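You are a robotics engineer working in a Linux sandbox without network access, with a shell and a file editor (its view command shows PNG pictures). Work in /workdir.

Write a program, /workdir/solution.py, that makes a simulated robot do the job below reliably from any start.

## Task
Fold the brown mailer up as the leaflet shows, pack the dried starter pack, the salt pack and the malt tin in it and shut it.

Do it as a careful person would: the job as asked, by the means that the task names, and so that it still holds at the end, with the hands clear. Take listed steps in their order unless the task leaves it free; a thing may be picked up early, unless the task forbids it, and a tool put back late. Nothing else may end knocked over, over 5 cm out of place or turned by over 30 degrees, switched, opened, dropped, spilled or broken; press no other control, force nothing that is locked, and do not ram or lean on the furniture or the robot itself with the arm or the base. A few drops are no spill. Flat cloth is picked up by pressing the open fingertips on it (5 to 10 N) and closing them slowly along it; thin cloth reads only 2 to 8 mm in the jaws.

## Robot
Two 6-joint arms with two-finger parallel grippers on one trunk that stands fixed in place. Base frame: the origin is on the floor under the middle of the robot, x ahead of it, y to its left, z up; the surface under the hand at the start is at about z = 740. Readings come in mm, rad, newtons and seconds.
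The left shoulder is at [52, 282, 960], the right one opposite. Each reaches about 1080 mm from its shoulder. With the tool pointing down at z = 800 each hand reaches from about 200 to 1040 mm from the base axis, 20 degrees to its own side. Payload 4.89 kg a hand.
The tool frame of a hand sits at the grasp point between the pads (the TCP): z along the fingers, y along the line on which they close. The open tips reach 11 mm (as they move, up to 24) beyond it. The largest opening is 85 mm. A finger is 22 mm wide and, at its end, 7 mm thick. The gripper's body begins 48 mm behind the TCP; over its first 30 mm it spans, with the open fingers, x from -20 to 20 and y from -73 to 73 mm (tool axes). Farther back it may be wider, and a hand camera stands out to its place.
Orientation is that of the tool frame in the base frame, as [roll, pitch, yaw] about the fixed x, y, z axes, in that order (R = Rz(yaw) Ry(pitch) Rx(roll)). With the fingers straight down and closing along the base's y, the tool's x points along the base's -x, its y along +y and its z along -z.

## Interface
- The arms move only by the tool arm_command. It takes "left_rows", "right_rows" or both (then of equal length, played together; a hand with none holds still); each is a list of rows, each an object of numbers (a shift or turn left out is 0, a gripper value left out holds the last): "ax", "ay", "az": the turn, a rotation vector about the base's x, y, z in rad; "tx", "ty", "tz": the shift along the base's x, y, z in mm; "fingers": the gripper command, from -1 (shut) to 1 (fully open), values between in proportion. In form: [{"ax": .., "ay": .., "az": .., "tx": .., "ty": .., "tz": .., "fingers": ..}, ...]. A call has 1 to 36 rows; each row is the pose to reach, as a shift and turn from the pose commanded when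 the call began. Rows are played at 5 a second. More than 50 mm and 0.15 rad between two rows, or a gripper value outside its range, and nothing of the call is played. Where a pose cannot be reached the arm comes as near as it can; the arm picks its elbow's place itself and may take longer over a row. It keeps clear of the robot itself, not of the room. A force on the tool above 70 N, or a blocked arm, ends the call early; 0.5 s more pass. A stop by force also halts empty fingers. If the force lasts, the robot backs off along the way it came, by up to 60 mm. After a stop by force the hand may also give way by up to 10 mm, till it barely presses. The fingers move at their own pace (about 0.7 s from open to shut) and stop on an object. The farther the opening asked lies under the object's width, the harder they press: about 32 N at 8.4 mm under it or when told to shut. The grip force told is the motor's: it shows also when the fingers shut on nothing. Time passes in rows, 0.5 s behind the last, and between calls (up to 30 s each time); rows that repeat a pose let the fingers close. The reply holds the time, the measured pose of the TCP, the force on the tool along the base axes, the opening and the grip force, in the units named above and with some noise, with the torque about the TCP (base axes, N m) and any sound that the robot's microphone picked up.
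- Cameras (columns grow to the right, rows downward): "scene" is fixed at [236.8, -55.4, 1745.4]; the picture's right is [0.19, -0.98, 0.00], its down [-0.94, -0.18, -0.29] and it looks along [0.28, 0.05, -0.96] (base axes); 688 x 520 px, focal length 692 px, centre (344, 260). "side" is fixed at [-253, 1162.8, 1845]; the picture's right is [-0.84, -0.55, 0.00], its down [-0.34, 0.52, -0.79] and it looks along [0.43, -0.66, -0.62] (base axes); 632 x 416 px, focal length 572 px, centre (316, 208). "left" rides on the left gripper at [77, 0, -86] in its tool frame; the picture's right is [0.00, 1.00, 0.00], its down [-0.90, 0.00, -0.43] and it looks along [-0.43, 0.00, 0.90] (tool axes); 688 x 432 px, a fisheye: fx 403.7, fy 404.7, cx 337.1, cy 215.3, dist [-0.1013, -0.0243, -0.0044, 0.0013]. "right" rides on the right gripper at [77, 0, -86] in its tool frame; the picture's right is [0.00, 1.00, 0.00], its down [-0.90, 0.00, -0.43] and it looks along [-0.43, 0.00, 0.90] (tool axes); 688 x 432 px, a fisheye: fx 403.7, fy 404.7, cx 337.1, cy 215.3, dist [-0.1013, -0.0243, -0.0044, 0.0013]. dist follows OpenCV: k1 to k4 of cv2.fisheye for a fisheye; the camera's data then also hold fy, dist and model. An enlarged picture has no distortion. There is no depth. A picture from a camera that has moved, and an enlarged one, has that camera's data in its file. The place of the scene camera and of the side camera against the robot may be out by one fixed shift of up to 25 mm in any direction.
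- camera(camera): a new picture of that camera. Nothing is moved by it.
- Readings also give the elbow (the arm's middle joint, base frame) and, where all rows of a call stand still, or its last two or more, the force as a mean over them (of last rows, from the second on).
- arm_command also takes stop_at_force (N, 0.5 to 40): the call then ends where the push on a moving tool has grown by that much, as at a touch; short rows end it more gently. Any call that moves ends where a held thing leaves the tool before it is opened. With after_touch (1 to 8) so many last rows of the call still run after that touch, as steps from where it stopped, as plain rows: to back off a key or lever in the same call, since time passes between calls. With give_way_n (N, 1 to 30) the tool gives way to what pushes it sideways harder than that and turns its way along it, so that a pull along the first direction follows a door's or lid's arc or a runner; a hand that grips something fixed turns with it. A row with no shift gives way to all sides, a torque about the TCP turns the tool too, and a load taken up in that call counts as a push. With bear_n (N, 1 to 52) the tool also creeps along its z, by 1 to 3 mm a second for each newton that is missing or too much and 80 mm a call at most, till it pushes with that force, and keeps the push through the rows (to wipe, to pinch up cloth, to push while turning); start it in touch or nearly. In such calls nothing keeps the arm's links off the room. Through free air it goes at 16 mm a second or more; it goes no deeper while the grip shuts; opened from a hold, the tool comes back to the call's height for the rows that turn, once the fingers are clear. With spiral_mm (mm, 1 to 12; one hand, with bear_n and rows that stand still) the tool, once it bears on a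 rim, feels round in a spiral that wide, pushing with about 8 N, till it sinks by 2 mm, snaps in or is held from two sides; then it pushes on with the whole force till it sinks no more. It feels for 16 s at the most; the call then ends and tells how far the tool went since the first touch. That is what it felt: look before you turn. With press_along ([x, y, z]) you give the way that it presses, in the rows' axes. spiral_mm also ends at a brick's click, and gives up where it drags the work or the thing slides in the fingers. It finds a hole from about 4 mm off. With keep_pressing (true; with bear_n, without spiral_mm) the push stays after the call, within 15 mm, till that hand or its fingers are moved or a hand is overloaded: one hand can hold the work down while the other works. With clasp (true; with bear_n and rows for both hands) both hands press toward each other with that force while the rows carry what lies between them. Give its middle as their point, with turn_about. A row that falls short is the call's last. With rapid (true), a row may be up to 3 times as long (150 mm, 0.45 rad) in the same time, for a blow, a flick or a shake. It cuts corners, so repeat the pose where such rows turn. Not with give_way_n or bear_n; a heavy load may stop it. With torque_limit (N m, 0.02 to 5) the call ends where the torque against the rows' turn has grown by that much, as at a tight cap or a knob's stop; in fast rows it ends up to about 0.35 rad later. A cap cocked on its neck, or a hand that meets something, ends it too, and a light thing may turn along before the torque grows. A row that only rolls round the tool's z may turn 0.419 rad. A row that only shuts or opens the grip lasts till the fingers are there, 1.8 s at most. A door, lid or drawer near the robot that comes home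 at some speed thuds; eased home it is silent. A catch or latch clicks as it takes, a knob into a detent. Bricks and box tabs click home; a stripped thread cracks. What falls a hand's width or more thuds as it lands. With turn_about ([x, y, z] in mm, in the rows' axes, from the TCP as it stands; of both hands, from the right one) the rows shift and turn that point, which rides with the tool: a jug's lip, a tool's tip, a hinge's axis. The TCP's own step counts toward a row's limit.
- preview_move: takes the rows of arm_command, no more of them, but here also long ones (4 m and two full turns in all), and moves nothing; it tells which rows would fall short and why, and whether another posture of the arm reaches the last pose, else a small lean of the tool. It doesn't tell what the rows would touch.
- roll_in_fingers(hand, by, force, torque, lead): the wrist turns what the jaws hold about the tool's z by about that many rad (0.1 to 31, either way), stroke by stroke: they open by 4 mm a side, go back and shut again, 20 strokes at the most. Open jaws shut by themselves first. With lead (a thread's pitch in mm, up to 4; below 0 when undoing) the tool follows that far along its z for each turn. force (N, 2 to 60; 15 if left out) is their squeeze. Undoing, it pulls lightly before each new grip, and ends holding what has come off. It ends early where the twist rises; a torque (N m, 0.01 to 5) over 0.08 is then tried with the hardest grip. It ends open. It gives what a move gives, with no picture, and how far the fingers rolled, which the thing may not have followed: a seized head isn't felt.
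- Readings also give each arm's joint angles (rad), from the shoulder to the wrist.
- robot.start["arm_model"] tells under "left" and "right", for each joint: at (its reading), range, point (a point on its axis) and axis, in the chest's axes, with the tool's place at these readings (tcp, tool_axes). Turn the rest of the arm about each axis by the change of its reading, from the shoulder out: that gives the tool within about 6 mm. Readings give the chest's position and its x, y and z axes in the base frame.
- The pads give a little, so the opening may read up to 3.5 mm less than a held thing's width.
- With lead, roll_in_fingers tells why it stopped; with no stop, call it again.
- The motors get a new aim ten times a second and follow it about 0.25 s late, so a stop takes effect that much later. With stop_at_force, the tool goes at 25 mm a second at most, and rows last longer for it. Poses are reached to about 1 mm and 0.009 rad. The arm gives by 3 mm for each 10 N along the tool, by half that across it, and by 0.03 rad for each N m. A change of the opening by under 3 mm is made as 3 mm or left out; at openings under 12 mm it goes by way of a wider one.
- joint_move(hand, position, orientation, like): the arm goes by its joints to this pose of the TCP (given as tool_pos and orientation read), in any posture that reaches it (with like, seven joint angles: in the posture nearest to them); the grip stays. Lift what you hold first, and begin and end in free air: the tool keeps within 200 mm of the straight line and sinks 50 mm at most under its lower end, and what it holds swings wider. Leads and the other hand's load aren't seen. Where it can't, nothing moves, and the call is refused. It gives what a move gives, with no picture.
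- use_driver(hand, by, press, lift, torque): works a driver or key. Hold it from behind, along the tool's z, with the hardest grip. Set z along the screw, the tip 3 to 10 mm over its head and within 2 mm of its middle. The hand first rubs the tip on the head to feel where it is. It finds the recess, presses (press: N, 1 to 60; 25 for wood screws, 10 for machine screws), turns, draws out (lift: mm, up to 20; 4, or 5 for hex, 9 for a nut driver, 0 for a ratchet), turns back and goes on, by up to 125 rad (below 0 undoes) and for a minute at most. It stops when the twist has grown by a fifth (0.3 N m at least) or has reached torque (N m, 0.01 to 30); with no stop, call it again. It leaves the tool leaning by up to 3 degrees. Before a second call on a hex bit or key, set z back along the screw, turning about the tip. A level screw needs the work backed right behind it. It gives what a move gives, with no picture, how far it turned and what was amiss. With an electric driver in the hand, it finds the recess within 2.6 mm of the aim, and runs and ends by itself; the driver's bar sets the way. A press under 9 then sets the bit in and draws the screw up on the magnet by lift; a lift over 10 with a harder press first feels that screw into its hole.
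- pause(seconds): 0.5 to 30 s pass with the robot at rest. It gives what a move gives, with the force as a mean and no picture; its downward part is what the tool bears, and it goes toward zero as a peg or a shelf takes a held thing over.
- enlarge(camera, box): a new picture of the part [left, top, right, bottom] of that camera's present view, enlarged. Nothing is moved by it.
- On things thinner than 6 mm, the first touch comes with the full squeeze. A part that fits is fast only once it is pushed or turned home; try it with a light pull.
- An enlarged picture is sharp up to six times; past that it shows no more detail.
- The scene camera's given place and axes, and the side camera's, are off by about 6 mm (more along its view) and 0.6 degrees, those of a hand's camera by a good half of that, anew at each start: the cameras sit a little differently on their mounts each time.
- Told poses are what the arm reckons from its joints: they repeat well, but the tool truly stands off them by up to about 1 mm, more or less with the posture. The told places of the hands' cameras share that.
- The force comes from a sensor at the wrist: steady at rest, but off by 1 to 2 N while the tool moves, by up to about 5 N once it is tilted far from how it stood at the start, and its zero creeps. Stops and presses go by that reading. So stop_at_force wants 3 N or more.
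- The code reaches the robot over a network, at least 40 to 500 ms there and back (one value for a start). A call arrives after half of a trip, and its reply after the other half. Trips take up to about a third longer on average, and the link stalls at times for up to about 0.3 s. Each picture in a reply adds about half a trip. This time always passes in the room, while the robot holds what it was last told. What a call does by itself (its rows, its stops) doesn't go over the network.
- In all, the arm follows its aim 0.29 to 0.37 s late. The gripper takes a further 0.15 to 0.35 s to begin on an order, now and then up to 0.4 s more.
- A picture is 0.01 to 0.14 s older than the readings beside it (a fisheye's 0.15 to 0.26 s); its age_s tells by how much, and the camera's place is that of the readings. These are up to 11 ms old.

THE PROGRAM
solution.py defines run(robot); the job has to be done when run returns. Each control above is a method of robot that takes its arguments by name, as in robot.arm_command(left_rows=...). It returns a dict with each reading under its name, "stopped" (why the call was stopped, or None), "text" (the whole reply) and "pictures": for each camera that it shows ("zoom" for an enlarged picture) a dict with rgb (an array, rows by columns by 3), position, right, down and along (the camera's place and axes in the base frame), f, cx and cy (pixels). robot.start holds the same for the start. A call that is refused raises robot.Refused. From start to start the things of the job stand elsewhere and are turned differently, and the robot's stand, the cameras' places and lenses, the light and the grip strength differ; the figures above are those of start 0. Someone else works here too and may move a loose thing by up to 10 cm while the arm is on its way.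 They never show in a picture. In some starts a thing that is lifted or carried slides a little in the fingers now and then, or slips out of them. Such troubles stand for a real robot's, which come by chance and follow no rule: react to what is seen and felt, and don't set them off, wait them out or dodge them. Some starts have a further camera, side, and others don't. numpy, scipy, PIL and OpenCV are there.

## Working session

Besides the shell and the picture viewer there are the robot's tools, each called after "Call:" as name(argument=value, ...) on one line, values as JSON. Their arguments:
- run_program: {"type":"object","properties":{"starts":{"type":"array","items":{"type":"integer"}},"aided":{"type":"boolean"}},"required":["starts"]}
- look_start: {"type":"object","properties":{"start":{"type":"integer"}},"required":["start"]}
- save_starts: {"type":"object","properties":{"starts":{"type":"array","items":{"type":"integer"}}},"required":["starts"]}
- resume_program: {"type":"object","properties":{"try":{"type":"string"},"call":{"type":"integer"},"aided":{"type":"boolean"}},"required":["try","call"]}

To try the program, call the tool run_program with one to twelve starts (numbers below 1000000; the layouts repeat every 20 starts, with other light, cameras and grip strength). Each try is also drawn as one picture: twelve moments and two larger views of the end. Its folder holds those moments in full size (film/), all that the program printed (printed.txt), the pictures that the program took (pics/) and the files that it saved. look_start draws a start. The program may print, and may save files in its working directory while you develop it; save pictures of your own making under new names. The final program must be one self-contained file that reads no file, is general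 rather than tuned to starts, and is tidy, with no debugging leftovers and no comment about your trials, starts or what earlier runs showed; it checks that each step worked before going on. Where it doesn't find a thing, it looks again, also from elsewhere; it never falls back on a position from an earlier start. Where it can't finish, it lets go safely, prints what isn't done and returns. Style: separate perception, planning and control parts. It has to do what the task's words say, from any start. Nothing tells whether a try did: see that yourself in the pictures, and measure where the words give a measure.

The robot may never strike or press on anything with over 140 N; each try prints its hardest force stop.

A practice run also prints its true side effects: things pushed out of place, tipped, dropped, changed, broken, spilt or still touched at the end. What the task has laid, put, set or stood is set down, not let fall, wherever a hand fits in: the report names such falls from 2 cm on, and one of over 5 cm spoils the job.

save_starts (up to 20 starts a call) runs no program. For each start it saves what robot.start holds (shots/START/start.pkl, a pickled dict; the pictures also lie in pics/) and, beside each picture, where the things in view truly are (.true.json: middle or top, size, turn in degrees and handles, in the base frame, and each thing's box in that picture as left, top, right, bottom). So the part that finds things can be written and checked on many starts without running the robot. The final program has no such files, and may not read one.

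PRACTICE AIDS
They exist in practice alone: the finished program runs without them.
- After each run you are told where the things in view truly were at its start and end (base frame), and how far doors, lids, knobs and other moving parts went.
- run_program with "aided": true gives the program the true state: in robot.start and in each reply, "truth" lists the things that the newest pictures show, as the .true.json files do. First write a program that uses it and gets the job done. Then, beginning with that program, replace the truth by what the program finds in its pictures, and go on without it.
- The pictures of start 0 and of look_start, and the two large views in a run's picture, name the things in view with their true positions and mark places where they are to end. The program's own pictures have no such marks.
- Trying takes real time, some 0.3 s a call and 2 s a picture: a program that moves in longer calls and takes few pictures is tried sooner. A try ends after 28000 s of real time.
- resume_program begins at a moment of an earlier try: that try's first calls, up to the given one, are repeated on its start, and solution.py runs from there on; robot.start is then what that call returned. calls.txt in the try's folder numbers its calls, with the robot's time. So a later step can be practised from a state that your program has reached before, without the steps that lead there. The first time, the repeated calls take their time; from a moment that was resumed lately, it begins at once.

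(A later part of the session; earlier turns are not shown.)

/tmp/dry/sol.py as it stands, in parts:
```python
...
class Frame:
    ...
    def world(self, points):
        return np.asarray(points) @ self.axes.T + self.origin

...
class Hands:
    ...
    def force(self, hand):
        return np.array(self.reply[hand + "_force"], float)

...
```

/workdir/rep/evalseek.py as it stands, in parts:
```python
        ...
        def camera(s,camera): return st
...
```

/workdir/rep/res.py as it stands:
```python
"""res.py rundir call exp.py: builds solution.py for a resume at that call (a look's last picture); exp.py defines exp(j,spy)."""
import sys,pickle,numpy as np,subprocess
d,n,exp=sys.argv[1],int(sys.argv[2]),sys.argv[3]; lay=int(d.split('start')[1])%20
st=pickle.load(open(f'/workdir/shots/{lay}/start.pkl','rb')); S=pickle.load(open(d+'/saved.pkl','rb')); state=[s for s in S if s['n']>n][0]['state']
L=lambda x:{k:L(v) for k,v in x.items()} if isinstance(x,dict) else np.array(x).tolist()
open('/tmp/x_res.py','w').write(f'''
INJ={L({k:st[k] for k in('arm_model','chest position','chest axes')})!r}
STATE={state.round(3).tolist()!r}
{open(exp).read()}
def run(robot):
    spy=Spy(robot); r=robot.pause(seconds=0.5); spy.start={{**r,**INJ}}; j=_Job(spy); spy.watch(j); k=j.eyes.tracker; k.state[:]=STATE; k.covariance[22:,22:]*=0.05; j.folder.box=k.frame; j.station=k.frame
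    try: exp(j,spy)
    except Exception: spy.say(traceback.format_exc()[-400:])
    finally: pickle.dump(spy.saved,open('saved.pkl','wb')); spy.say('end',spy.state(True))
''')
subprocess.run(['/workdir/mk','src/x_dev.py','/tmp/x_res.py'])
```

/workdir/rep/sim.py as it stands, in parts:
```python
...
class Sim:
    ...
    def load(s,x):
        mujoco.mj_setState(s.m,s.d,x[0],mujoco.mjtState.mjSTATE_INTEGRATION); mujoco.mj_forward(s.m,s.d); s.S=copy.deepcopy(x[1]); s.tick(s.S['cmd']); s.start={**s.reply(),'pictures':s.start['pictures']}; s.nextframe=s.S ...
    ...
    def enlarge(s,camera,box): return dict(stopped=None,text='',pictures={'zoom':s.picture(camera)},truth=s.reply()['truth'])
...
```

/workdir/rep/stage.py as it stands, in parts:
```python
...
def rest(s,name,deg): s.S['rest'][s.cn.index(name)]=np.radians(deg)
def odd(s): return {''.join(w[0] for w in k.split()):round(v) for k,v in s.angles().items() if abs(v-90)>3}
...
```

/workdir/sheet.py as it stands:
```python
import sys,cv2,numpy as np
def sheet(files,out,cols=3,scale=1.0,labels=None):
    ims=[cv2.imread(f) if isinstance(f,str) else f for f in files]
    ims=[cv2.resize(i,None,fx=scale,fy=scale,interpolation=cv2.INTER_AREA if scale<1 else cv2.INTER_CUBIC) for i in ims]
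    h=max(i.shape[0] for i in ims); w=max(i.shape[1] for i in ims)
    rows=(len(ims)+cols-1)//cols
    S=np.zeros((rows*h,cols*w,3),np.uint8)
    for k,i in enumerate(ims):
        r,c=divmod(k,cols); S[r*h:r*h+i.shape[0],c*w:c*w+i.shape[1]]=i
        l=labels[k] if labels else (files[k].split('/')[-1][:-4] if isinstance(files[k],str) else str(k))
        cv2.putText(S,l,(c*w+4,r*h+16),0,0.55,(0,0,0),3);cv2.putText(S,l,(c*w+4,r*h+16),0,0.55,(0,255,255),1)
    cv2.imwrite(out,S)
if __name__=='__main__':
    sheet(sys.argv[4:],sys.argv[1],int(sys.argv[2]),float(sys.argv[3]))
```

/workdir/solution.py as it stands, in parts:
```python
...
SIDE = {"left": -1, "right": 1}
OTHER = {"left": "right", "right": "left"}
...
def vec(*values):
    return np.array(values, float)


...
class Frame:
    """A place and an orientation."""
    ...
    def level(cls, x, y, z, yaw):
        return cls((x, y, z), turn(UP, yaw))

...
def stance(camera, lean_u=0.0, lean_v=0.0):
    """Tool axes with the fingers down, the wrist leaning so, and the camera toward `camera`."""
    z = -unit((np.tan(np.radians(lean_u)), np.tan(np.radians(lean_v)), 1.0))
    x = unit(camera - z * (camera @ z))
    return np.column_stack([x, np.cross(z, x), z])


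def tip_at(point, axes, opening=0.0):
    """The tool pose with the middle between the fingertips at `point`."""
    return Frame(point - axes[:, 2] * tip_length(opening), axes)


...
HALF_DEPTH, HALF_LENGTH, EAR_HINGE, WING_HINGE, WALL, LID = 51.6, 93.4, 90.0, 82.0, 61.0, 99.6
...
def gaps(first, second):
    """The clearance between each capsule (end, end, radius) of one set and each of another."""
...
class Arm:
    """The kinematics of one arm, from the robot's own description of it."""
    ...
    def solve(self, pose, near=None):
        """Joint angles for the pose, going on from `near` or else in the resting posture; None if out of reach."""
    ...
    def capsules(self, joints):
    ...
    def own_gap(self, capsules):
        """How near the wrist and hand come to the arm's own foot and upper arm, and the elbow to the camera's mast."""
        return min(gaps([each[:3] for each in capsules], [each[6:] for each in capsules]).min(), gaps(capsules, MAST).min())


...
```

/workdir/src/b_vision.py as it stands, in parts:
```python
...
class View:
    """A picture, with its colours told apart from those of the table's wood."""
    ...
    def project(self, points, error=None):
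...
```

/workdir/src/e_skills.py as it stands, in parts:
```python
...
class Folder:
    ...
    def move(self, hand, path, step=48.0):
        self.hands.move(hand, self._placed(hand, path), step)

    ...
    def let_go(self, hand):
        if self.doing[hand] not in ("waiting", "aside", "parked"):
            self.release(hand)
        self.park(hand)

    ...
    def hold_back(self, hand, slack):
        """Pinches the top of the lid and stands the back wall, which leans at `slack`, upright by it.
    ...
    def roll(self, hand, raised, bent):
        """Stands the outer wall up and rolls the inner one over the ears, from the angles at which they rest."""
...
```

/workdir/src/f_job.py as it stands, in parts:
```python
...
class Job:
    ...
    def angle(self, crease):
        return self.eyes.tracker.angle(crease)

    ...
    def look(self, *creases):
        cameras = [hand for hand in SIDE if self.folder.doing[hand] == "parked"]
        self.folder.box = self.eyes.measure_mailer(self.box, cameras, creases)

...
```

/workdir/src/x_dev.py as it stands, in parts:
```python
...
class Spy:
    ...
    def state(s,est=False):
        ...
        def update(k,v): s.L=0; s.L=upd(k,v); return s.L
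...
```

```bash
cd /workdir; ./mk src/x_dev.py; cat > /tmp/t1.py <<'E'
import pickle,numpy as np
G={}; exec(open('/workdir/solution.py').read(),G); globals().update(G)
st=pickle.load(open('/workdir/shots/19/start.pkl','rb'))
arms={h:Arm(st,h) for h in SIDE}
for X,Y in [(433,275),(450,330),(463,290),(500,275),(500,330)]:
    box=Frame.level(X,Y,740,-90); out=[]
    for h,s in SIDE.items():
        o=OTHER[h]; so=-s
        hold=box*Frame(vec(so*45,HALF_DEPTH,62.5),np.eye(3))*tip_at(vec(0,0,93),stance(so*U,so*10),3)
        oc=arms[o].capsules(arms[o].solve(hold))
        for L,v in((10,-4),(34,20),(40,20),(40,32)):
            p=box*tip_at(vec(s*90,v,16),stance(-V,0,-L),10)
            q=arms[h].solve(p)
            out.append('%s%d:'%(h[0],L)+('none' if q is None else '%.0f/%.0f'%(arms[h].own_gap(arms[h].capsules(q)),gaps(arms[h].capsules(q),oc).min())))
    print(X,Y,*out)
E
python3 /tmp/t1.py; sed -n 36,66p rep/sim.py | cut -c1-330; sed -n 105,137p rep/sim.py | cut -c1-300
```

```text
433 275 l10:72/93 l34:none l40:none l40:none r10:95/93 r34:69/106 r40:61/102 r40:67/107
450 330 l10:84/93 l34:15/106 l40:none l40:19/106 r10:94/93 r34:67/92 r40:60/80 r40:66/87
463 290 l10:97/93 l34:34/106 l40:26/113 l40:38/106 r10:105/93 r34:80/106 r40:73/113 r40:80/107
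500 275 l10:130/93 l34:73/106 l40:65/113 l40:76/106 r10:125/93 r34:102/106 r40:96/113 r40:102/107
500 330 l10:127/93 l34:66/106 l40:58/113 l40:69/106 r10:118/93 r34:93/106 r40:86/113 r40:92/107
        j='<freejoint name="base"/>' if par is None else f'<joint name="{n}" axis="{f(ax,)} 0" range="-100 178" armature="2e-5" damping="0.002"/>'
        return f'<body name="{n}" pos="{f((piv[0]-pp[0])*K,(piv[1]-pp[1])*K,0)}">{j}<geom name="{n}" {shape} density="170" friction="{mu}" rgba="{f(col)} 1" contype="1" conaffinity="1"/>'+''.join(body(p[0]) for p in PAN if p[1]==n)+'</body>'
    mailer=body('base')
    mesh('palm',[(x,y,-49) for x in(-19,19) for y in(-20,20)]+[(x,y,-78) for x in(-22,22) for y in(-38,38)]+[(39*np.cos(a),39*np.sin(a),z) for a in np.arange(12)*np.pi/6 for z in(-100,-145)])
    for s,t in((1,'p'),(-1,'m')):
        mesh('fol'+t,[(x,s*y,z) for x in(-11,11) for y,z in((6.5,-7),(13,-7))]+[(x,s*y,z) for x in(-13,13) for y,z in((3,-40),(3,-48),(31,-48),(31,-54),(22,-57))])
    mesh('leaf',[(x,y,z) for y in(-210,210) for x,z in((-96,0),(96,0),(20,265))])
    G='';E='';ACT=''
    for i,h in enumerate(('left','right')):
        c=f'contype="{2<<i}" conaffinity="{1+(4>>i)}" mass="0.01" '; dark='rgba=".25 .25 .3 1"' if i==0 else 'rgba=".2 .32 .25 1"'
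        fin=''
        for s,t in((1,'p'),(-1,'m')):
            fin+=f'''<body name="{h}f{t}" gravcomp="1"><joint name="{h}f{t}" type="slide" axis="0 {s} 0" range="0 .0426" solreflimit="0.004 1" solimplimit=".99 .999 .001" armature="0.3" damping="60"/>
            <geom name="{h} pad{t}" type="box" size=".011 .00325 .01875" pos="0 {s*.00325} -.01875" {c} friction="1.0 0.008" condim="4" priority="1" rgba=".5 .5 .55 1"/>
            <geom name="{h} fol{t}" type="mesh" mesh="fol{t}" {c} {dark} friction="0.7"/></body>'''
            for nm,sz in(('spr','.0195 .005 .031'),('drv','.012 .007 .021'),('cpl','.011 .005 .029')):
                fin+=f'<geom name="{h} {nm}{t}" type="box" size="{sz}" pos="0 .05 -.05" euler="10 0 0" {c} {dark}/>'
            ACT+=f'<position name="{h}f{t}" joint="{h}f{t}" kp="9000" forcerange="-32 32"/>'
        E+=f'<joint joint1="{h}fp" joint2="{h}fm" solref="0.004 1" solimp=".99 .999 .001"/>'
        G+=f'''<body name="{h}car" gravcomp="1"><freejoint name="{h}car"/><inertial pos="0 0 0" mass="3000" diaginertia="300 300 300"/>
        <body name="{h}" gravcomp="1"><inertial pos="0 0 0" mass="1" diaginertia=".01 .01 .01"/>
        <joint name="{h}x" type="slide" axis="1 0 0" stiffness="5000" damping="150"/><joint name="{h}y" type="slide" axis="0 1 0" stiffness="5000" damping="150"/><joint name="{h}z" type="slide" axis="0 0 1" stiffness="3300" damping="120"/>
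        <joint name="{h}a" axis="1 0 0" stiffness="33" damping="1.2"/><joint name="{h}b" axis="0 1 0" stiffness="33" damping="1.2"/><joint name="{h}c" axis="0 0 1" stiffness="33" damping="1.2"/>
        <geom name="{h} palm" type="mesh" mesh="palm" {c} {dark}/>
        <geom name="{h} box" type="box" size=".01 .017 .018" pos="-.046 0 -.103" {c} {dark}/>
        <geom name="{h} cam" type="box" size=".015 .015 .016" pos=".081 0 -.101" euler="0 -25.5 0" {c} rgba=".1 .1 .1 1"/>
        <geom name="{h} stalk" type="capsule" size=".007" fromto=".038 0 -.123 .079 0 -.105" {c} {dark}/>
        <geom name="{h} wrist" type="cylinder" size=".04" fromto="0 0 -.145 0 0 -.3" {c} rgba=".6 .7 .8 1"/>{fin}</body></body>'''
        for k in range(7): G+=f'<body name="{h}L{k}" mocap="true"><geom name="{h}L{k}" type="capsule" size=".05 .1" contype="0" conaffinity="0" group="1" rgba=".7 .75 .8 1"/></body>'
    for n,(t,sz,m,col) in ITEMS.items():
        G+=f'<body name="{n}"><freejoint name="{n}"/><geom name="{n}" type="{t}" size="{f(np.array(sz)*K)}" mass="{m}" friction="{mu}" rgba="{f(col)} 1"/></body>'
        load=np.abs(q-r)/np.maximum(S['peak']*.433+.567*y,1e-3)
        fw=np.where(q>y,.567*(q-y),np.where(q<-y,.567*(q+y),0))
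        S['creep']=np.where((load>.6)&(q>.5),S['creep']+(1-S['creep'])*dt/15,S['creep'])
        fw=fw*np.array([1.1 if 'wing' in n else 1 for n in s.cn])
        fw=fw+np.where(q>.5,S['creep']*.14*(q-fw),0)
        r=np.where((q>y)&(fw>r),fw,r); r=np.where((q<-y)&(fw<r),fw,r)
        gap=r-q; lim=np.radians(6)+.25*gap
        r=np.where((r>0)&(gap>lim+np.radians(2)),r-(gap-lim-np.radians(2))*dt*.9*np.clip(gap/.5,0,1)**2,r)
        S['rest']=r; s.m.qpos_spring[s.cq]=r; s.m.jnt_stiffness[s.cj]=s.my/(S['peak']*.433+.567*y)
        for n in H:
            e=s.m.equality(n+' tab').id
            if not s.d.eq_active[e] and np.linalg.norm(s.d.site(n+' tab').xpos-s.d.site(n+' slot').xpos)<.003: s.d.eq_active[e]=1; s.sound='a click'
    def tick(s,aim,dt=.02):
        m,d,S=s.m,s.d,s.S
        for h in H:
            I=s.ids[h]; a=dt/.09; old=S['f2'][h]
            def lp(x,y):
                return (x[0]+(y[0]-x[0])*a, x[1] if np.abs(x[1]-y[1]).max()<1e-5 else Rot.from_rotvec(Rot.from_matrix(y[1]@x[1].T).as_rotvec()*a).as_matrix()@x[1])
            S['f1'][h]=lp(S['f1'][h],aim[h]); new=S['f2'][h]=lp(old,S['f1'][h])
            qt=np.zeros(4); mujoco.mju_mat2Quat(qt,old[1].ravel()); d.qpos[I['car']:I['car']+7]=np.r_[old[0]*K,qt]
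            E=old[1].T@new[1]; d.qvel[I['dof']:I['dof']+6]=np.r_[(new[0]-old[0])*K,.5*(E[2,1]-E[1,2]),.5*(E[0,2]-E[2,0]),.5*(E[1,0]-E[0,1])]/dt
            Q=S['wdelay'].setdefault(h,[]); 
            while Q and Q[0][0]<=S['t']: S['wt'][h]=Q.pop(0)[1]
            tgt=S['wt'][h] if S['wt'][h]>.1 else -6
            S['w'][h]+=np.clip(tgt-S['w'][h],-120*dt,120*dt); d.ctrl[I['act']]=S['w'][h]*K/2
            y=d.qpos[I['fp']]/K; al=np.arcsin((y-5.5)/57.5); zt=-77.5+57.5*np.cos(al)+44.5; de=np.radians(40.06)-al
            A=np.array([13.2,-77.5]);B=np.array([y+7.7,zt-44.5]);C=np.array([30.6,-83.5]);D=C+[31.5*np.cos(de)+6.1*np.sin(de),31.5*np.sin(de)-6.1*np.cos(de)];F=np.array([y+25.7,zt-51])
            for sg,fb,gs in zip((1,-1),I['fb'],I['g']):
                m.body_pos[fb,2]=zt*K; m.body_simple[fb]=0
                for g,(P,Q2) in zip(gs,((A,B),(C,D),(D,F))):
                    c=(P+Q2)/2; an=-np.arctan2(sg*(Q2-P)[0],(Q2-P)[1]); m.geom_pos[g]=[0,sg*c[0]*K,c[1]*K]; m.geom_quat[g]=[np.cos(an/2),np.sin(an/2),0,0]
        s.creases(dt); mujoco.mj_step(m,d,int(round(dt/.002))); S['t']+=dt
        for c in d.contact:
```

```bash
cd /workdir; cat > exp/s2.py <<'E'
def exp(j,spy):
    F,H=j.folder,j.hands; F.doing.update(left='pinching',right='parked'); F.roll('right',44,0); palm(F,H,spy,'right')
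def palm(F,H,spy,h):
    s=SIDE[h]; L=38; ax=stance(-V,0,-L)
    at=lambda z:Frame(vec(s*90,-30,z)+ax@vec(-19.5,0,48),ax)
    def say(t): spy.say(t,spy.state()); 
    F.move(h,[(tip_at(vec(s*90,-4,24),stance(-V,0,-10),10),18)]*8); say('w18')
    F.move(h,[at(72)],step=8); say('lean')
    F.move(h,[(at(72),13)]*6); say('w13')
    for z in (67,64,61,58):
        F.move(h,[at(z)]*2,step=3); say('z%d'%z)
        if H.force(h)[2]>22: break
    F.move(h,[(at(z),10)]*6); say('w10')
    F.move(h,[at(70)]*2); say('up')
    F.move(h,[(at(70),26)]*6); say('open')
E
cat > /tmp/s2.py <<'E'
from stage import *
import sys
s,j,spy,G=load(17,4); exec(open('/workdir/exp/s2.py').read(),G); rest(s,'front wall',float(sys.argv[1])); F,H=j.folder,j.hands
F.let_go('right'); F.let_go('left'); j.look('back'); F.hold_back('left',min(j.angle('back'),90)); j.look(); F.roll('right',44,0); G['palm'](F,H,spy,'right'); print(odd(s))
E
./mk src/x_dev.py; cat r; (timeout 300 ./r /tmp/s2.py 75 | cut -c1-200) 
```

```text
#!/bin/bash
PYTHONPATH=$PYTHONPATH:/workdir/rep:/workdir python3 "$@"
   7 t346 look 484 334 -89 L3025 err(0.1 -0.7 -0.1) fw=75 bw=76 lid=6 lbe=82 lfe=88 low=46 rbe=82 rfe=88 row=46 [rbe~88/82] 
  13 t355   hold_back left err(0.0 3.3 -0.0) bw=85 L[0.4 1.2 6. ] w2.8  
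  15 t355 look 481 334 -89 L2265 err(0.0 -0.5 -0.0) [rbe~88/82] 
  18 t367   roll right err(0.1 1.1 -0.1) rbe=89 row=89 rwt=57 riw=98 L[0.3 0.8 2.4] w2.8 R[-2.2 -0.1  1.9] w52.3  
  19 t369 w18 err(-3.5 2.2 -0.6) fw=78 riw=113 L[2.5 0.3 3.8] w2.8 R[-3.3 -0.3  0.6] w18.4 
  20 t371 lean err(-3.5 -6.0 -1.8) L[1.7 2.  3. ] w3.0 R[-2.4 -3.4  0.6] w18.4 
  21 t373 w13 err(-1.9 -6.2 -0.8) bw=89 lid=2 lbe=86 riw=116 L[0.6 1.9 2.3] w2.8 R[-0.4 -2.3  0.2] w13.6 
  22 t374 z67 err(-1.3 -6.0 -0.6) fw=81 rwt=62 L[2.  1.6 1.4] w2.8 R[-1.3 -1.2  1.9] w13.4 
  23 t375 z64 err(-1.2 -5.9 -0.5) rwt=65 riw=111 L[1.8 1.6 1.3] w2.8 R[-1.3 -0.4  4.4] w13.3 HITS {'right palm right wall top'} 
  24 t376 z61 err(-1.2 -5.8 -0.5) rwt=73 riw=104 L[1.5 1.5 1.2] w2.8 R[-0.8 -0.1 10.8] w13.4 HITS {'right palm right wall top'} 
  25 t377 z58 err(-1.1 -5.7 -0.5) fw=84 rwt=83 riw=94 L[1.3 1.5 1.1] w2.8 R[-0.4 -0.  16.4] w13.3 HITS {'right palm right wall top'} 
  26 t379     > heard: click HITS {'right palm right wall top'} 
  26 t379 w10 err(-0.8 -5.4 -0.6) rfe=91 rwt=90 riw=90 L[-0.6  1.5  0.9] w2.8 R[ 2.2 -0.6 13.7] w10.4 
  27 t380 up err(-0.2 0.5 -0.2) tilt4 lid=5 rwt=84 riw=96 L[-1.1  0.9  0.3] w2.8 R[ 1.1 -0.9 -0.8] w10.2 HITS {'right palm right wall top'} 
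  28 t382 open err(-0.3 2.2 0.0) bw=86 lbe=83 L[-0.1  0.  -0.2] w2.8 R[-0. -0.  0.] w26.0 HITS {'right palm right wall top'} 
{'fw': 86, 'bw': 86, 'l': 4, 'tf': 0, 'lbe': 83, 'llw': 0, 'low': 46, 'lwt': 0, 'liw': 0, 'rlw': 0, 'rwt': 84, 'riw': 96}
```

```bash
cd /workdir; python3 rep/res.py runs/030_start59 212 exp/s2.py; tail -3 solution.py | cut -c1-100
```

```text
    try: exp(j,spy)
    except Exception: spy.say(traceback.format_exc()[-400:])
    finally: pickle.dump(spy.saved,open('saved.pkl','wb')); spy.say('end',spy.state(True))
```

Call:
resume_program(try="030_start59", call=212, aided=true)

```text
start 59: the program ran to its end; ended at 475 s after 15 calls; force stops 0; side effects: parcel lid is still touched; parcel flap is still touched; parcel right inner is still touched; picture: runs/032_start59/film.png
truly, at the start (base frame, mm): brown mailer middle [297.0, 175.0, 741.0], turned -90.0 degrees; dried starter pack middle [323.0, -165.0, 748.0], turned 4.0 degrees; brown mailer inside top [301.0, 175.0, 743.0], turned -90.0 degrees; salt pack middle [487.0, -152.0, 748.0], turned -68.0 degrees; malt tin middle [515.0, -10.0, 748.0], turned 152.0 degrees; leaflet middle [743.0, 99.0, 873.0], turned -96.0 degrees; brown mailer tuck flap middle [536.0, 176.0, 741.0], turned to -0.0 degrees (shut 90.0, open 0.0); brown mailer left lid wing middle [459.0, 280.0, 741.0], turned to 0.0 degrees (shut 90.0, open 0.0); brown mailer lid middle [460.0, 175.0, 741.0], turned to -0.0 degrees (shut 90.0, open 0.0); leaflet middle [704.0, -390.0, 873.0], turned -90.0 degrees; lid disc middle [490.0, -260.0, 750.0], turned -90.0 degrees; brown mailer left back ear middle [377.0, 288.0, 741.0], turned to 0.0 degrees (shut 90.0, open 0.0); brown mailer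 back wall middle [379.0, 175.0, 741.0], turned to -0.0 degrees (shut 90.0, open 0.0); brown mailer right lid wing middle [460.0, 71.0, 741.0], turned to 0.0 degrees (shut 90.0, open 0.0); jar seal middle [395.0, -250.0, 745.0], turned -90.0 degrees; raisin jar middle [425.0, -390.0, 799.0], turned -90.0 degrees
truly, at the end (base frame, mm): brown mailer middle [472.0, 287.0, 742.0], turned -90.0 degrees; dried starter pack middle [323.0, -165.0, 748.0], turned 4.0 degrees; brown mailer inside top [476.0, 287.0, 743.0], turned -90.0 degrees; salt pack middle [487.0, -152.0, 748.0], turned -68.0 degrees; malt tin middle [515.0, -10.0, 748.0], turned 152.0 degrees; brown mailer right inner wall middle [472.0, 206.0, 777.0], turned to 98.0 degrees (shut 90.0, open 0.0); brown mailer right outer wall middle [472.0, 193.0, 773.0], turned to 89.0 degrees (shut 90.0, open 0.0); brown mailer right back ear middle [502.0, 197.0, 772.0], turned to 89.4 degrees (shut 90.0, open 0.0); brown mailer right wall top middle [472.0, 196.0, 804.0], turned to 68.0 degrees (shut 90.0, open 0.0); brown mailer right front ear middle [438.0, 197.0, 774.0], turned to 89.2 degrees (shut 90.0, open 0.0); brown mailer tuck flap middle [527.0, 287.0, 929.0], turned to -0.5 degrees (shut 90.0, open 0.0); brown mailer right lid wing middle [526.0, 182.0, 853.0], turned to 0.8 degrees (shut 90.0, open 0.0); brown mailer lid middle [526.0, 287.0, 853.0], turned to 1.2 degrees (shut 90.0, open 0.0); brown mailer left lid wing middle [526.0, 391.0, 852.0], turned to 0.4 degrees (shut 90.0, open 0.0); brown mailer back wall middle [525.0, 287.0, 772.0], turned to 88.2 degrees (shut 90.0, open 0.0); brown mailer front wall middle [416.0, 287.0, 772.0], turned to 81.1 degrees (shut 90.0, open 0.0)
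truly, parts that move: brown mailer tuck flap turns from 90 (shut) to 0 (open) degrees: -0 at the start, -0.7 to -0 on the way, -0.5 at the end; brown mailer left lid wing turns from 90 (shut) to 0 (open) degrees: 0 at the start, 0 to 0.4 on the way, 0.4 at the end; brown mailer lid turns from 90 (shut) to 0 (open) degrees: -0 at the start, -0 to 2.5 on the way, 1.2 at the end; brown mailer left back ear turns from 90 (shut) to 0 (open) degrees: 0 at the start, 0 to 84.8 on the way, 84.8 at the end; brown mailer back wall turns from 90 (shut) to 0 (open) degrees: -0 at the start, -0 to 90.7 on the way, 88.2 at the end; brown mailer right lid wing turns from 90 (shut) to 0 (open) degrees: 0 at the start, 0 to 0.8 on the way, 0.8 at the end; brown mailer right inner wall turns from 90 (shut) to 0 (open) degrees: 1.3 at the start, 1.3 to 109.3 on the way, 98 at the end; brown mailer left inner wall turns from 90 (shut) to 0 (open) degrees: 1.4 at the start, 1.3 to 1.4 on the way, 1.3 at the end
```

```bash
cd /workdir; ./lg 032 59; cat runs/032_start59/all.txt | cut -c1-200 | tail -9
```

```text
   3 t457   roll right err(-0.4 0.5 0.2) rwt=82 row=88 riw=70 rfe=89 rbe=89 fw=82 bw=88 L[-0.7  2.2  7.5] w3.2 R[-0.3  1.5  1.4] w52.4  
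   4 t459 w18 err(-3.1 0.5 -0.1) riw=87 L[3.2 1.8 7.8] w3.2 R[-3.9  1.9  0.9] w18.8 
   5 t461 lean err(-3.1 -1.1 -1.4) riw=91 rwt=78 L[1.4 1.4 6.4] w3.2 R[-1.8  1.8 -0.6] w18.4 
   6 t463 w13 err(-3.1 -1.0 -1.1) riw=101 rwt=72 L[0.7 1.7 6.7] w3.2 R[ 0.3  0.9 -1.3] w14.8 
   7 t464 z67 err(-2.9 -0.5 -1.1) L[1.5 1.5 6.5] w3.2 R[0.6 2.4 5. ] w14.8 
   8 t465 z64 err(-2.9 -0.5 -1.1) L[1.  1.9 6.2] w3.2 R[1.1 1.8 6.4] w14.8 
   9 t466 z61 err(-2.4 -0.5 -1.1) L[0.7 1.6 6.5] w3.2 R[2.2 2.7 6.4] w14.8 
  10 t468 z58 err(-2.4 -0.5 -1.1) riw=104 L[1.1 1.6 7. ] w3.2 R[0.1 3.4 4.3] w14.0 
  11 t470 w10 err(-2.4 -0.5 -1.1) riw=108 L[0.7 2.  6.2] w3.2 R[1.9 2.2 5. ] w12.0 
  12 t472     > stopped in row 2 (right hand): the held thing left the tool 
  13 t472 up err(-0.1 -0.1 -0.0) tilt3 rwt=69 L[-3.   1.1  0.3] w2.8 R[ 2.9  2.7 -2.5] w10.4 
  14 t475 open err(-1.2 -0.5 -0.1) riw=98 L[0.2 0.8 0.1] w2.8 R[-0.   2.9 -1.3] w26.8 
  14 t475 end err(-1.2 -0.5 -0.1) [riw~1/98] [row~42/89] [rwt~1/68] 
6 t463 arm_command ('l', [528.0, 336.0, 919.0], [2.0, -1.0, 7.0], 3.2) ('r', [487.0, 198.0, 787.0], [1.0, -0.0, -1.0], 14.8) riw=101 row=90 rwt=72 rbe=89 rfe=89 tf=-0 rlw=1 lid=2 llw=0 bw=88 fw=82
7 t464 arm_command ('l', [527.0, 336.0, 919.0], [2.0, -2.0, 6.0], 3.2) ('r', [486.0, 198.0, 786.0], [2.0, -1.0, 5.0], 14.8) riw=101 row=90 rwt=72 rbe=89 rfe=89 tf=-0 rlw=1 lid=2 llw=0 bw=88 fw=82
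8 t465 arm_command ('l', [527.0, 336.0, 919.0], [2.0, -1.0, 6.0], 3.2) ('r', [486.0, 198.0, 782.0], [2.0, -1.0, 6.0], 14.8) riw=101 row=90 rbe=89 rwt=72 rfe=89 tf=-0 rlw=1 lid=2 llw=0 bw=88 fw=81
9 t466 arm_command ('l', [527.0, 336.0, 919.0], [2.0, -1.0, 6.0], 3.2) ('r', [487.0, 198.0, 780.0], [3.0, -2.0, 6.0], 14.8) riw=102 row=90 rbe=89 rwt=72 rfe=89 tf=-0 lid=2 rlw=1 llw=0 bw=88 fw=81
10 t468 arm_command ('l', [527.0, 336.0, 919.0], [2.0, -1.0, 7.0], 3.2) ('r', [486.0, 198.0, 776.0], [3.0, -0.0, 4.0], 14.0) riw=104 row=90 rbe=89 rwt=71 rfe=89 tf=-0 lid=2 llw=0 rlw=1 bw=88 fw=81
11 t470 arm_command ('l', [528.0, 336.0, 919.0], [2.0, -1.0, 6.0], 3.2) ('r', [487.0, 197.0, 775.0], [2.0, -2.0, 5.0], 12.0) riw=108 row=90 rbe=90 rwt=70 rfe=90 tf=-0 lid=2 llw=0 rlw=1 bw=88 fw=81
12 t472 arm_command ('l', [527.0, 337.0, 919.0], [1.0, 1.0, 0.0], 2.8) ('r', [487.0, 197.0, 785.0], [3.0, -1.0, -2.0], 10.4) riw=109 row=90 rbe=90 rwt=69 rfe=90 tf=-1 rlw=1 lid=2 llw=0 bw=91 fw=81
13 t472 arm_command ('l', [528.0, 337.0, 920.0], [1.0, 3.0, 0.0], 2.8) ('r', [487.0, 198.0, 784.0], [3.0, -3.0, -2.0], 10.4) riw=109 row=90 rbe=90 rwt=69 rfe=90 tf=-1 rlw=1 lid=2 llw=0 bw=90 fw=81
14 t475 arm_command ('l', [528.0, 337.0, 920.0], [1.0, -0.0, 0.0], 2.8) ('r', [487.0, 198.0, 784.0], [3.0, 0.0, -1.0], 26.8) riw=98 row=89 rbe=89 rwt=68 rfe=89 tf=-0 rlw=1 lid=1 llw=0 bw=88 fw=81
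```

```bash
cd /workdir; cat > exp/s3.py <<'E'
def exp(j,spy):
    F,H=j.folder,j.hands; F.doing.update(left='pinching',right='parked'); F.roll('right',44,0); deep(F,H,spy,'right')
def deep(F,H,spy,h):
    s=SIDE[h]
    at=lambda z,w=10:tip_at(vec(s*(95-w/2),-4,z),stance(-V,0,-10),w)
    def say(t): spy.ang={}; spy.say(t,*[x for x in spy.state().split(' ') if x[:3] not in('tf=','lid','llw','rlw','lbe','lfe','low','lwt','liw')]); 
    F.move(h,[(at(27,28),28)]*5); say('w28')
    F.move(h,[(at(24,18),18)]*5); say('w18')
    F.move(h,[at(16,18)]*2,step=4); say('z16')
    F.move(h,[at(8,18)]*2,step=4); say('z8')
    for w in (14,10,6,0):
        F.move(h,[(at(8,max(w,10)),w)]*7); say('w%d'%w)
    F.move(h,[(at(8),26)]*6); say('open')
E
./lg 030 42 | sed -n '/ 19[0-9] /,/ 211 /p' | tail -8;  python3 rep/res.py runs/030_start42 208 exp/s3.py
```

```text
 191 t415   raise_side left err(-0.2 -0.9 -0.6) liw=1 R[ 0.8 -0.5  3.2] w2.9  
 193 t415 look 473 301 -91 L1355 err(-0.3 -1.3 -0.5) 
 199 t421 look 473 301 -91 L2785 err(0.1 -1.1 -0.4) lwt=1 low=44 
 206 t435   hold_back left err(0.2 -1.8 -0.2) bw=88 L[1.1 1.1 6.2] w2.9  
 208 t435 look 473 301 -91 L1955 err(-0.1 -1.4 -0.4) 
 211 t448   roll right err(-0.0 -0.9 -0.2) rwt=97 row=90 riw=55 rbe=90 fw=85 L[1.3 0.6 6.1] w2.9 R[-2.1  0.1  1.3] w52.4  
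```

Call:
resume_program(try="030_start42", call=208, aided=true)

```text
start 42: the program ran to its end; ended at 466 s after 13 calls; force stops 0; side effects: parcel lid is still touched; parcel flap is still touched; parcel right inner is still touched; picture: runs/033_start42/film.png
truly, at the start (base frame, mm): brown mailer middle [294.0, 229.0, 741.0], turned -82.0 degrees; dried starter pack middle [270.0, -150.0, 748.0], turned 84.0 degrees; brown mailer inside top [298.0, 230.0, 743.0], turned -82.0 degrees; salt pack middle [517.0, 30.0, 748.0], turned -13.0 degrees; malt tin middle [402.0, -20.0, 748.0], turned 114.0 degrees; brown mailer left lid wing middle [440.0, 356.0, 741.0], turned to 0.0 degrees (shut 90.0, open 0.0); brown mailer tuck flap middle [531.0, 264.0, 741.0], turned to -0.0 degrees (shut 90.0, open 0.0); brown mailer lid middle [455.0, 253.0, 741.0], turned to -0.0 degrees (shut 90.0, open 0.0); brown mailer left back ear middle [358.0, 352.0, 741.0], turned to 0.0 degrees (shut 90.0, open 0.0); lid disc middle [490.0, -260.0, 750.0], turned -90.0 degrees; brown mailer back wall middle [376.0, 241.0, 741.0], turned to -0.0 degrees (shut 90.0, open 0.0); jar seal middle [395.0, -250.0, 745.0], turned -90.0 degrees; brown mailer left outer wall middle [276.0, 352.0, 741.0], turned to -0.0 degrees (shut 90.0, open 0.0); brown mailer left wall top middle [271.0, 385.0, 741.0], turned to -0.0 degrees (shut 90.0, open 0.0); brown mailer left inner wall middle [267.0, 418.0, 741.0], turned to -0.0 degrees (shut 90.0, open 0.0); brown mailer right lid wing middle [470.0, 150.0, 741.0], turned to 0.0 degrees (shut 90.0, open 0.0)
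truly, at the end (base frame, mm): brown mailer middle [474.0, 301.0, 741.0], turned -90.0 degrees; dried starter pack middle [270.0, -150.0, 748.0], turned 84.0 degrees; brown mailer inside top [478.0, 301.0, 743.0], turned -90.0 degrees; salt pack middle [517.0, 30.0, 748.0], turned -13.0 degrees; malt tin middle [402.0, -20.0, 748.0], turned 114.0 degrees; brown mailer right inner wall middle [474.0, 222.0, 776.0], turned to 83.7 degrees (shut 90.0, open 0.0); brown mailer right outer wall middle [474.0, 207.0, 772.0], turned to 88.6 degrees (shut 90.0, open 0.0); brown mailer right wall top middle [474.0, 210.0, 803.0], turned to 78.8 degrees (shut 90.0, open 0.0); brown mailer right front ear middle [442.0, 211.0, 773.0], turned to 89.2 degrees (shut 90.0, open 0.0); brown mailer right back ear middle [503.0, 211.0, 771.0], turned to 89.3 degrees (shut 90.0, open 0.0); brown mailer tuck flap middle [529.0, 301.0, 929.0], turned to -0.5 degrees (shut 90.0, open 0.0); brown mailer lid middle [528.0, 301.0, 852.0], turned to 1.1 degrees (shut 90.0, open 0.0); brown mailer left lid wing middle [529.0, 405.0, 852.0], turned to 0.3 degrees (shut 90.0, open 0.0); brown mailer right lid wing middle [527.0, 196.0, 852.0], turned to 0.5 degrees (shut 90.0, open 0.0); brown mailer front wall middle [420.0, 301.0, 772.0], turned to 84.8 degrees (shut 90.0, open 0.0); brown mailer back wall middle [527.0, 301.0, 772.0], turned to 88.5 degrees (shut 90.0, open 0.0)
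truly, parts that move: brown mailer left lid wing turns from 90 (shut) to 0 (open) degrees: 0 at the start, 0 to 0.4 on the way, 0.3 at the end; brown mailer tuck flap turns from 90 (shut) to 0 (open) degrees: -0 at the start, -0.5 to 1.5 on the way, -0.5 at the end; brown mailer lid turns from 90 (shut) to 0 (open) degrees: -0 at the start, -0.4 to 12.4 on the way, 1.1 at the end; brown mailer left back ear turns from 90 (shut) to 0 (open) degrees: 0 at the start, -1.1 to 149.9 on the way, 84.8 at the end; brown mailer back wall turns from 90 (shut) to 0 (open) degrees: -0 at the start, -0.1 to 88.7 on the way, 88.5 at the end; brown mailer left outer wall turns from 90 (shut) to 0 (open) degrees: -0 at the start, -0 to 90.4 on the way, 43.8 at the end; brown mailer left wall top turns from 90 (shut) to 0 (open) degrees: -0 at the start, -0 to 8.2 on the way, 1.3 at the end; brown mailer left inner wall turns from 90 (shut) to 0 (open) degrees: -0 at the start, -0 to 7 on the way, 1.3 at the end
```

```bash
cd /workdir; ./lg 033 42
```

```text
   3 t448   roll right err(-0.0 -0.9 -0.2) rwt=96 row=90 riw=54 rfe=89 rbe=89 fw=85 bw=88 L[0.4 0.8 6. ] w2.9 R[-1.7 -0.2  1.8] w52.4  
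   4 t450 w28 err(0.3 -0.9 -0.2) rwt=96 riw=58 row=89 rfe=90 rbe=89 fw=85 bw=89 L[-0.   0.6  6.2] w2.9 R[ 2.4 -0.2  0.2] w27.2 
   5 t451 w18 err(0.3 -0.9 -0.2) rwt=95 riw=67 row=89 rfe=90 rbe=89 fw=85 bw=88 L[-0.4  0.5  6. ] w2.9 R[-1.8 -0.3  3.3] w21.3 
   6 t453 z16 err(0.3 -0.9 -0.2) rwt=95 riw=67 row=89 rfe=90 rbe=89 fw=85 bw=88 L[-0.8  0.9  5.3] w2.9 R[ 1.9 -2.5 18. ] w21.3 
   7 t454 z8 err(0.3 -0.9 -0.2) riw=68 row=89 rwt=94 rfe=90 rbe=89 fw=85 bw=88 L[-1.3  0.7  5.2] w2.9 R[ 1.9 -1.8 25.6] w22.4 
   8 t457 w14 err(0.3 -1.0 -0.4) riw=75 row=89 rwt=89 rfe=89 rbe=89 fw=85 bw=88 L[-1.2  0.6  5.5] w2.9 R[ 0.1 -1.5 24.8] w21.3 
   9 t459 w10 err(0.3 -0.9 -0.8) riw=82 row=89 rwt=84 rfe=89 rbe=89 fw=85 bw=88 L[-0.9  0.5  5.2] w2.9 R[-3.1 -0.3 23.9] w19.6 
  10 t461 w6 err(0.1 -0.9 -1.0) riw=84 row=89 rwt=83 rfe=89 rbe=89 fw=85 bw=88 L[-0.8  0.6  5.4] w2.9 R[-2.5 -0.2 23.9] w18.8 
  11 t463 w0 err(0.1 -0.9 -1.0) riw=87 row=89 rwt=81 rfe=89 rbe=89 fw=85 bw=88 L[-0.5  0.6  5.2] w2.9 R[-1.7 -0.5 24. ] w18.4 
  12 t466 open err(0.1 -0.9 -1.0) riw=84 row=89 rwt=79 rfe=89 rbe=89 fw=85 bw=88 L[-0.6  0.4  5.8] w2.9 R[-0.7  0.2  0.7] w26.4 
  12 t466 end err(0.1 -0.9 -1.0) [riw~91/84] [rwt~89/79] 
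```

```bash
cd /workdir; cat > exp/s4.py <<'E'
def exp(j,spy):
    F,H=j.folder,j.hands; F.doing.update(left='pinching',right='parked'); h='right'; s=1
    F.roll('right',44,0)
    at=lambda z,w=10,du=0:tip_at(vec(s*(95-w/2)+du,-4,z),stance(-V,0,-10),w)
    def say(t): spy.ang={}; spy.say(t,*[x for x in spy.state().split(' ') if x[:3] not in('tf=','lid','llw','rlw','lbe','lfe','low','lwt','liw','rfe','rbe','bw=')]); 
    def shot(n):
        v=View('right',spy.camera(camera='right')['pictures']['right'],j.eyes.tracker); c=v.project(F.box.world(vec(84,0,20)))
        p=spy.enlarge(camera='right',box=[int(x) for x in(c[0]-110,max(0,c[1]-100),c[0]+110,min(431,c[1]+60))])['pictures']['zoom']; cv2.imwrite(n+'.png',p['rgb'][...,::-1])
    F.move(h,[(at(28,22),22)]*5); say('w22'); shot('a')
    for w,z in ((18,29),(15,30),(12,31)):
        F.move(h,[(at(z,w),w)]*7); say('w%d'%w)
    shot('b')
    F.move(h,[(at(31),9)]*9); say('w9'); shot('c')
    for z in (29,27,25): F.move(h,[at(z)]*2); say('z%d'%z)
    F.move(h,[(at(25),5)]*9); say('w5')
    for z in (22,19): F.move(h,[at(z)]*2); say('z%d'%z)
    shot('d')
E
python3 rep/res.py runs/030_start42 208 exp/s4.py; ls runs/030_start42/pics | head -12
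```

```text
000_left.json
000_left.png
000_right.json
000_right.png
000_scene.json
000_scene.png
000_side.json
000_side.png
004_scene.json
004_scene.png
008_left.json
008_left.png
```

Call:
resume_program(try="030_start42", call=208, aided=true)

```text
start 42: the program ran to its end; ended at 468 s after 23 calls; force stops 0; side effects: parcel lid is still touched; parcel flap is still touched; parcel right side is still touched; parcel right inner is still touched; picture: runs/034_start42/film.png
truly, at the start (base frame, mm): brown mailer middle [294.0, 229.0, 741.0], turned -82.0 degrees; dried starter pack middle [270.0, -150.0, 748.0], turned 84.0 degrees; brown mailer inside top [298.0, 230.0, 743.0], turned -82.0 degrees; salt pack middle [517.0, 30.0, 748.0], turned -13.0 degrees; malt tin middle [402.0, -20.0, 748.0], turned 114.0 degrees; brown mailer left lid wing middle [440.0, 356.0, 741.0], turned to 0.0 degrees (shut 90.0, open 0.0); brown mailer tuck flap middle [531.0, 264.0, 741.0], turned to -0.0 degrees (shut 90.0, open 0.0); brown mailer lid middle [455.0, 253.0, 741.0], turned to -0.0 degrees (shut 90.0, open 0.0); brown mailer left back ear middle [358.0, 352.0, 741.0], turned to 0.0 degrees (shut 90.0, open 0.0); lid disc middle [490.0, -260.0, 750.0], turned -90.0 degrees; brown mailer back wall middle [376.0, 241.0, 741.0], turned to -0.0 degrees (shut 90.0, open 0.0); jar seal middle [395.0, -250.0, 745.0], turned -90.0 degrees; brown mailer left outer wall middle [276.0, 352.0, 741.0], turned to -0.0 degrees (shut 90.0, open 0.0); brown mailer left wall top middle [271.0, 385.0, 741.0], turned to -0.0 degrees (shut 90.0, open 0.0); brown mailer left inner wall middle [267.0, 418.0, 741.0], turned to -0.0 degrees (shut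 90.0, open 0.0); brown mailer right lid wing middle [470.0, 150.0, 741.0], turned to 0.0 degrees (shut 90.0, open 0.0)
truly, at the end (base frame, mm): brown mailer middle [474.0, 301.0, 741.0], turned -90.0 degrees; dried starter pack middle [270.0, -150.0, 748.0], turned 84.0 degrees; brown mailer inside top [478.0, 301.0, 743.0], turned -90.0 degrees; salt pack middle [517.0, 30.0, 748.0], turned -13.0 degrees; malt tin middle [402.0, -20.0, 748.0], turned 114.0 degrees; brown mailer right wall top middle [474.0, 211.0, 803.0], turned to 80.1 degrees (shut 90.0, open 0.0); brown mailer right inner wall middle [474.0, 214.0, 774.0], turned to 100.2 degrees (shut 90.0, open 0.0); brown mailer right outer wall middle [474.0, 208.0, 772.0], turned to 90.4 degrees (shut 90.0, open 0.0); brown mailer right front ear middle [444.0, 211.0, 772.0], turned to 89.9 degrees (shut 90.0, open 0.0); brown mailer right back ear middle [503.0, 211.0, 771.0], turned to 89.9 degrees (shut 90.0, open 0.0); brown mailer tuck flap middle [529.0, 300.0, 929.0], turned to -0.5 degrees (shut 90.0, open 0.0); brown mailer lid middle [528.0, 300.0, 852.0], turned to 1.2 degrees (shut 90.0, open 0.0); brown mailer left lid wing middle [528.0, 405.0, 852.0], turned to 0.3 degrees (shut 90.0, open 0.0); brown mailer right lid wing middle [527.0, 196.0, 852.0], turned to 0.5 degrees (shut 90.0, open 0.0); brown mailer front wall middle [421.0, 301.0, 772.0], turned to 87.4 degrees (shut 90.0, open 0.0); brown mailer back wall middle [527.0, 300.0, 772.0], turned to 88.5 degrees (shut 90.0, open 0.0)
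truly, parts that move: brown mailer left lid wing turns from 90 (shut) to 0 (open) degrees: 0 at the start, 0 to 0.3 on the way, 0.3 at the end; brown mailer tuck flap turns from 90 (shut) to 0 (open) degrees: -0 at the start, -0.5 to -0 on the way, -0.5 at the end; brown mailer lid turns from 90 (shut) to 0 (open) degrees: -0 at the start, -0 to 1.4 on the way, 1.2 at the end; brown mailer left back ear turns from 90 (shut) to 0 (open) degrees: 0 at the start, 0 to 84.8 on the way, 84.8 at the end; brown mailer back wall turns from 90 (shut) to 0 (open) degrees: -0 at the start, -0 to 89 on the way, 88.5 at the end; brown mailer left outer wall turns from 90 (shut) to 0 (open) degrees: -0 at the start, -0 to 43.8 on the way, 43.8 at the end; brown mailer left wall top turns from 90 (shut) to 0 (open) degrees: -0 at the start, -0 to 1.3 on the way, 1.3 at the end; brown mailer left inner wall turns from 90 (shut) to 0 (open) degrees: -0 at the start, -0 to 1.3 on the way, 1.3 at the end
```

```bash
cd /workdir; ./lg 034 42; python3 sheet.py view/a.png 2 0.8 runs/034_start42/[abcd].png
```

```text
   3 t448   roll right err(-0.2 -0.9 -0.8) rwt=97 row=90 riw=54 rfe=89 rbe=89 fw=85 bw=88 L[0.9 1.1 6.4] w2.9 R[-1.7 -0.1  1.7] w52.4  
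   4 t450 w22 err(0.1 -0.9 -1.0) rwt=96 riw=64 row=89 fw=86 L[0.2 0.9 6.2] w2.9 R[ 1.7 -0.2  0.1] w21.7 
   7 t452 w18 err(-0.2 -1.5 -0.7) rwt=94 riw=69 row=89 fw=85 L[-0.3  0.9  6.6] w2.9 R[-0.4  0.3 -0.7] w20.7 
   8 t454 w15 err(-1.2 -0.9 -0.8) rwt=90 riw=74 row=89 fw=85 L[0.6 0.8 6.9] w2.9 R[-1.5  0.9 -1.9] w19.6 
   9 t456 w12 err(-1.9 -0.9 -1.0) rwt=84 riw=83 row=89 fw=85 L[0.5 1.1 7.1] w3.2 R[-0.2  0.2 -2. ] w18.1 
  12 t459 w9 err(-0.9 -0.9 -1.0) rwt=71 riw=104 row=90 fw=85 L[0.9 0.8 6.4] w2.9 R[ 1.3 -0.6 -0.9] w12.3 
  15 t460 z29 err(-0.7 -0.9 -0.8) rwt=70 riw=105 row=90 fw=85 L[2.3 0.7 5.9] w2.9 R[ 0.8 -0.4  1.4] w12.3 
  16 t462 z27 err(-0.7 -0.9 -0.8) rwt=70 riw=106 row=90 fw=85 L[1.7 0.8 5.9] w2.9 R[ 1.4 -1.   5.3] w11.6 
  17 t463 z25 err(-0.7 -0.9 -0.8) rwt=69 riw=107 row=90 fw=85 L[1.6 0.7 5.5] w2.9 R[ 3.1 -3.1  8.6] w11.6 
  18 t466 w5 err(-0.2 -0.9 -0.8) rwt=70 riw=110 row=90 fw=85 L[0.8 0.9 5.7] w2.9 R[ 3.7 -2.7  9.1] w9.7 
  19 t467 z22 err(-0.2 -0.9 -0.8) rwt=71 riw=110 row=90 fw=85 L[0.7 1.  5.4] w2.9 R[ 5.2 -3.8 14.9] w9.7 
  20 t468     > heard: click 
  20 t468 z19 err(-0.2 -0.9 -0.8) rwt=80 riw=100 row=90 fw=87 L[0.2 0.8 5.3] w2.9 R[ 6.3 -4.3 18.5] w9.7 
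  22 t468 end err(-0.2 -0.9 -0.8) [rwt~89/80] [riw~91/100] 
```

View /workdir/view/a.png

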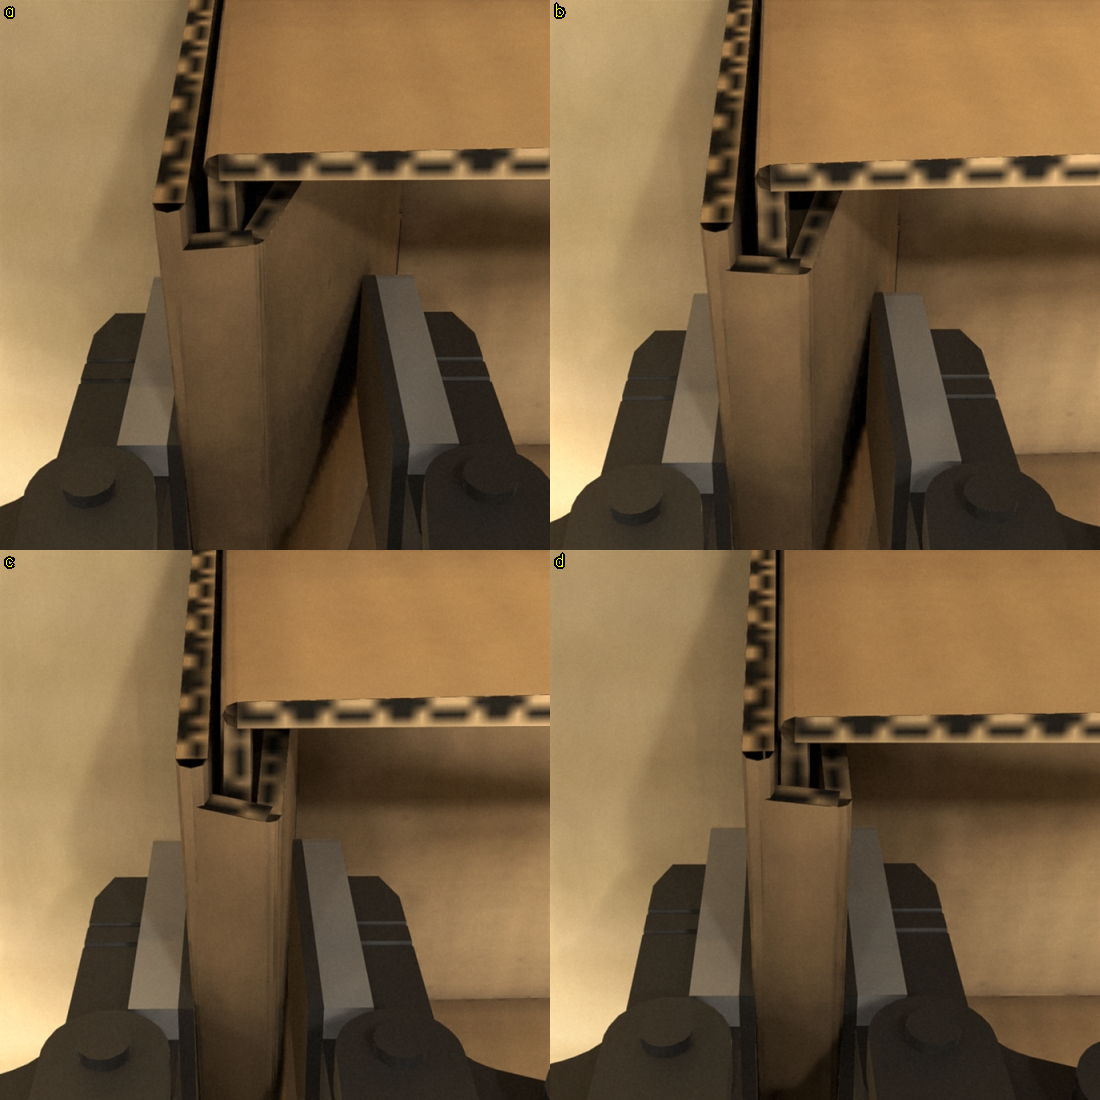

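```bash
cd /workdir; cat > exp/s5.py <<'E'
def exp(j,spy):
    F,H=j.folder,j.hands; F.doing.update(left='pinching',right='parked'); h='right'; s=1
    F.roll('right',44,0)
    at=lambda z,w=10,du=0:tip_at(vec(s*(95-w/2)+du,-4,z),stance(-V,0,-10),w)
    def say(t): spy.ang={}; spy.say(t,*[x for x in spy.state().split(' ') if x[:3] not in('tf=','lid','llw','rlw','lbe','lfe','low','lwt','liw','rfe','rbe','bw=')]); 
    for w in (5,7,3):
        F.move(h,[(at(28,22),22)]*5); say('w22')
        F.move(h,[(at(z),w) for z in (28,29,30,31,32,32,32,32)]); say('w%d'%w)
        for z in (26,21,16,12):
            F.move(h,[at(z)]*2,step=3); say('z%d'%z)
            if H.clicks: return
E
python3 rep/res.py runs/030_start59 212 exp/s5.py
```

```text
(no output)
```

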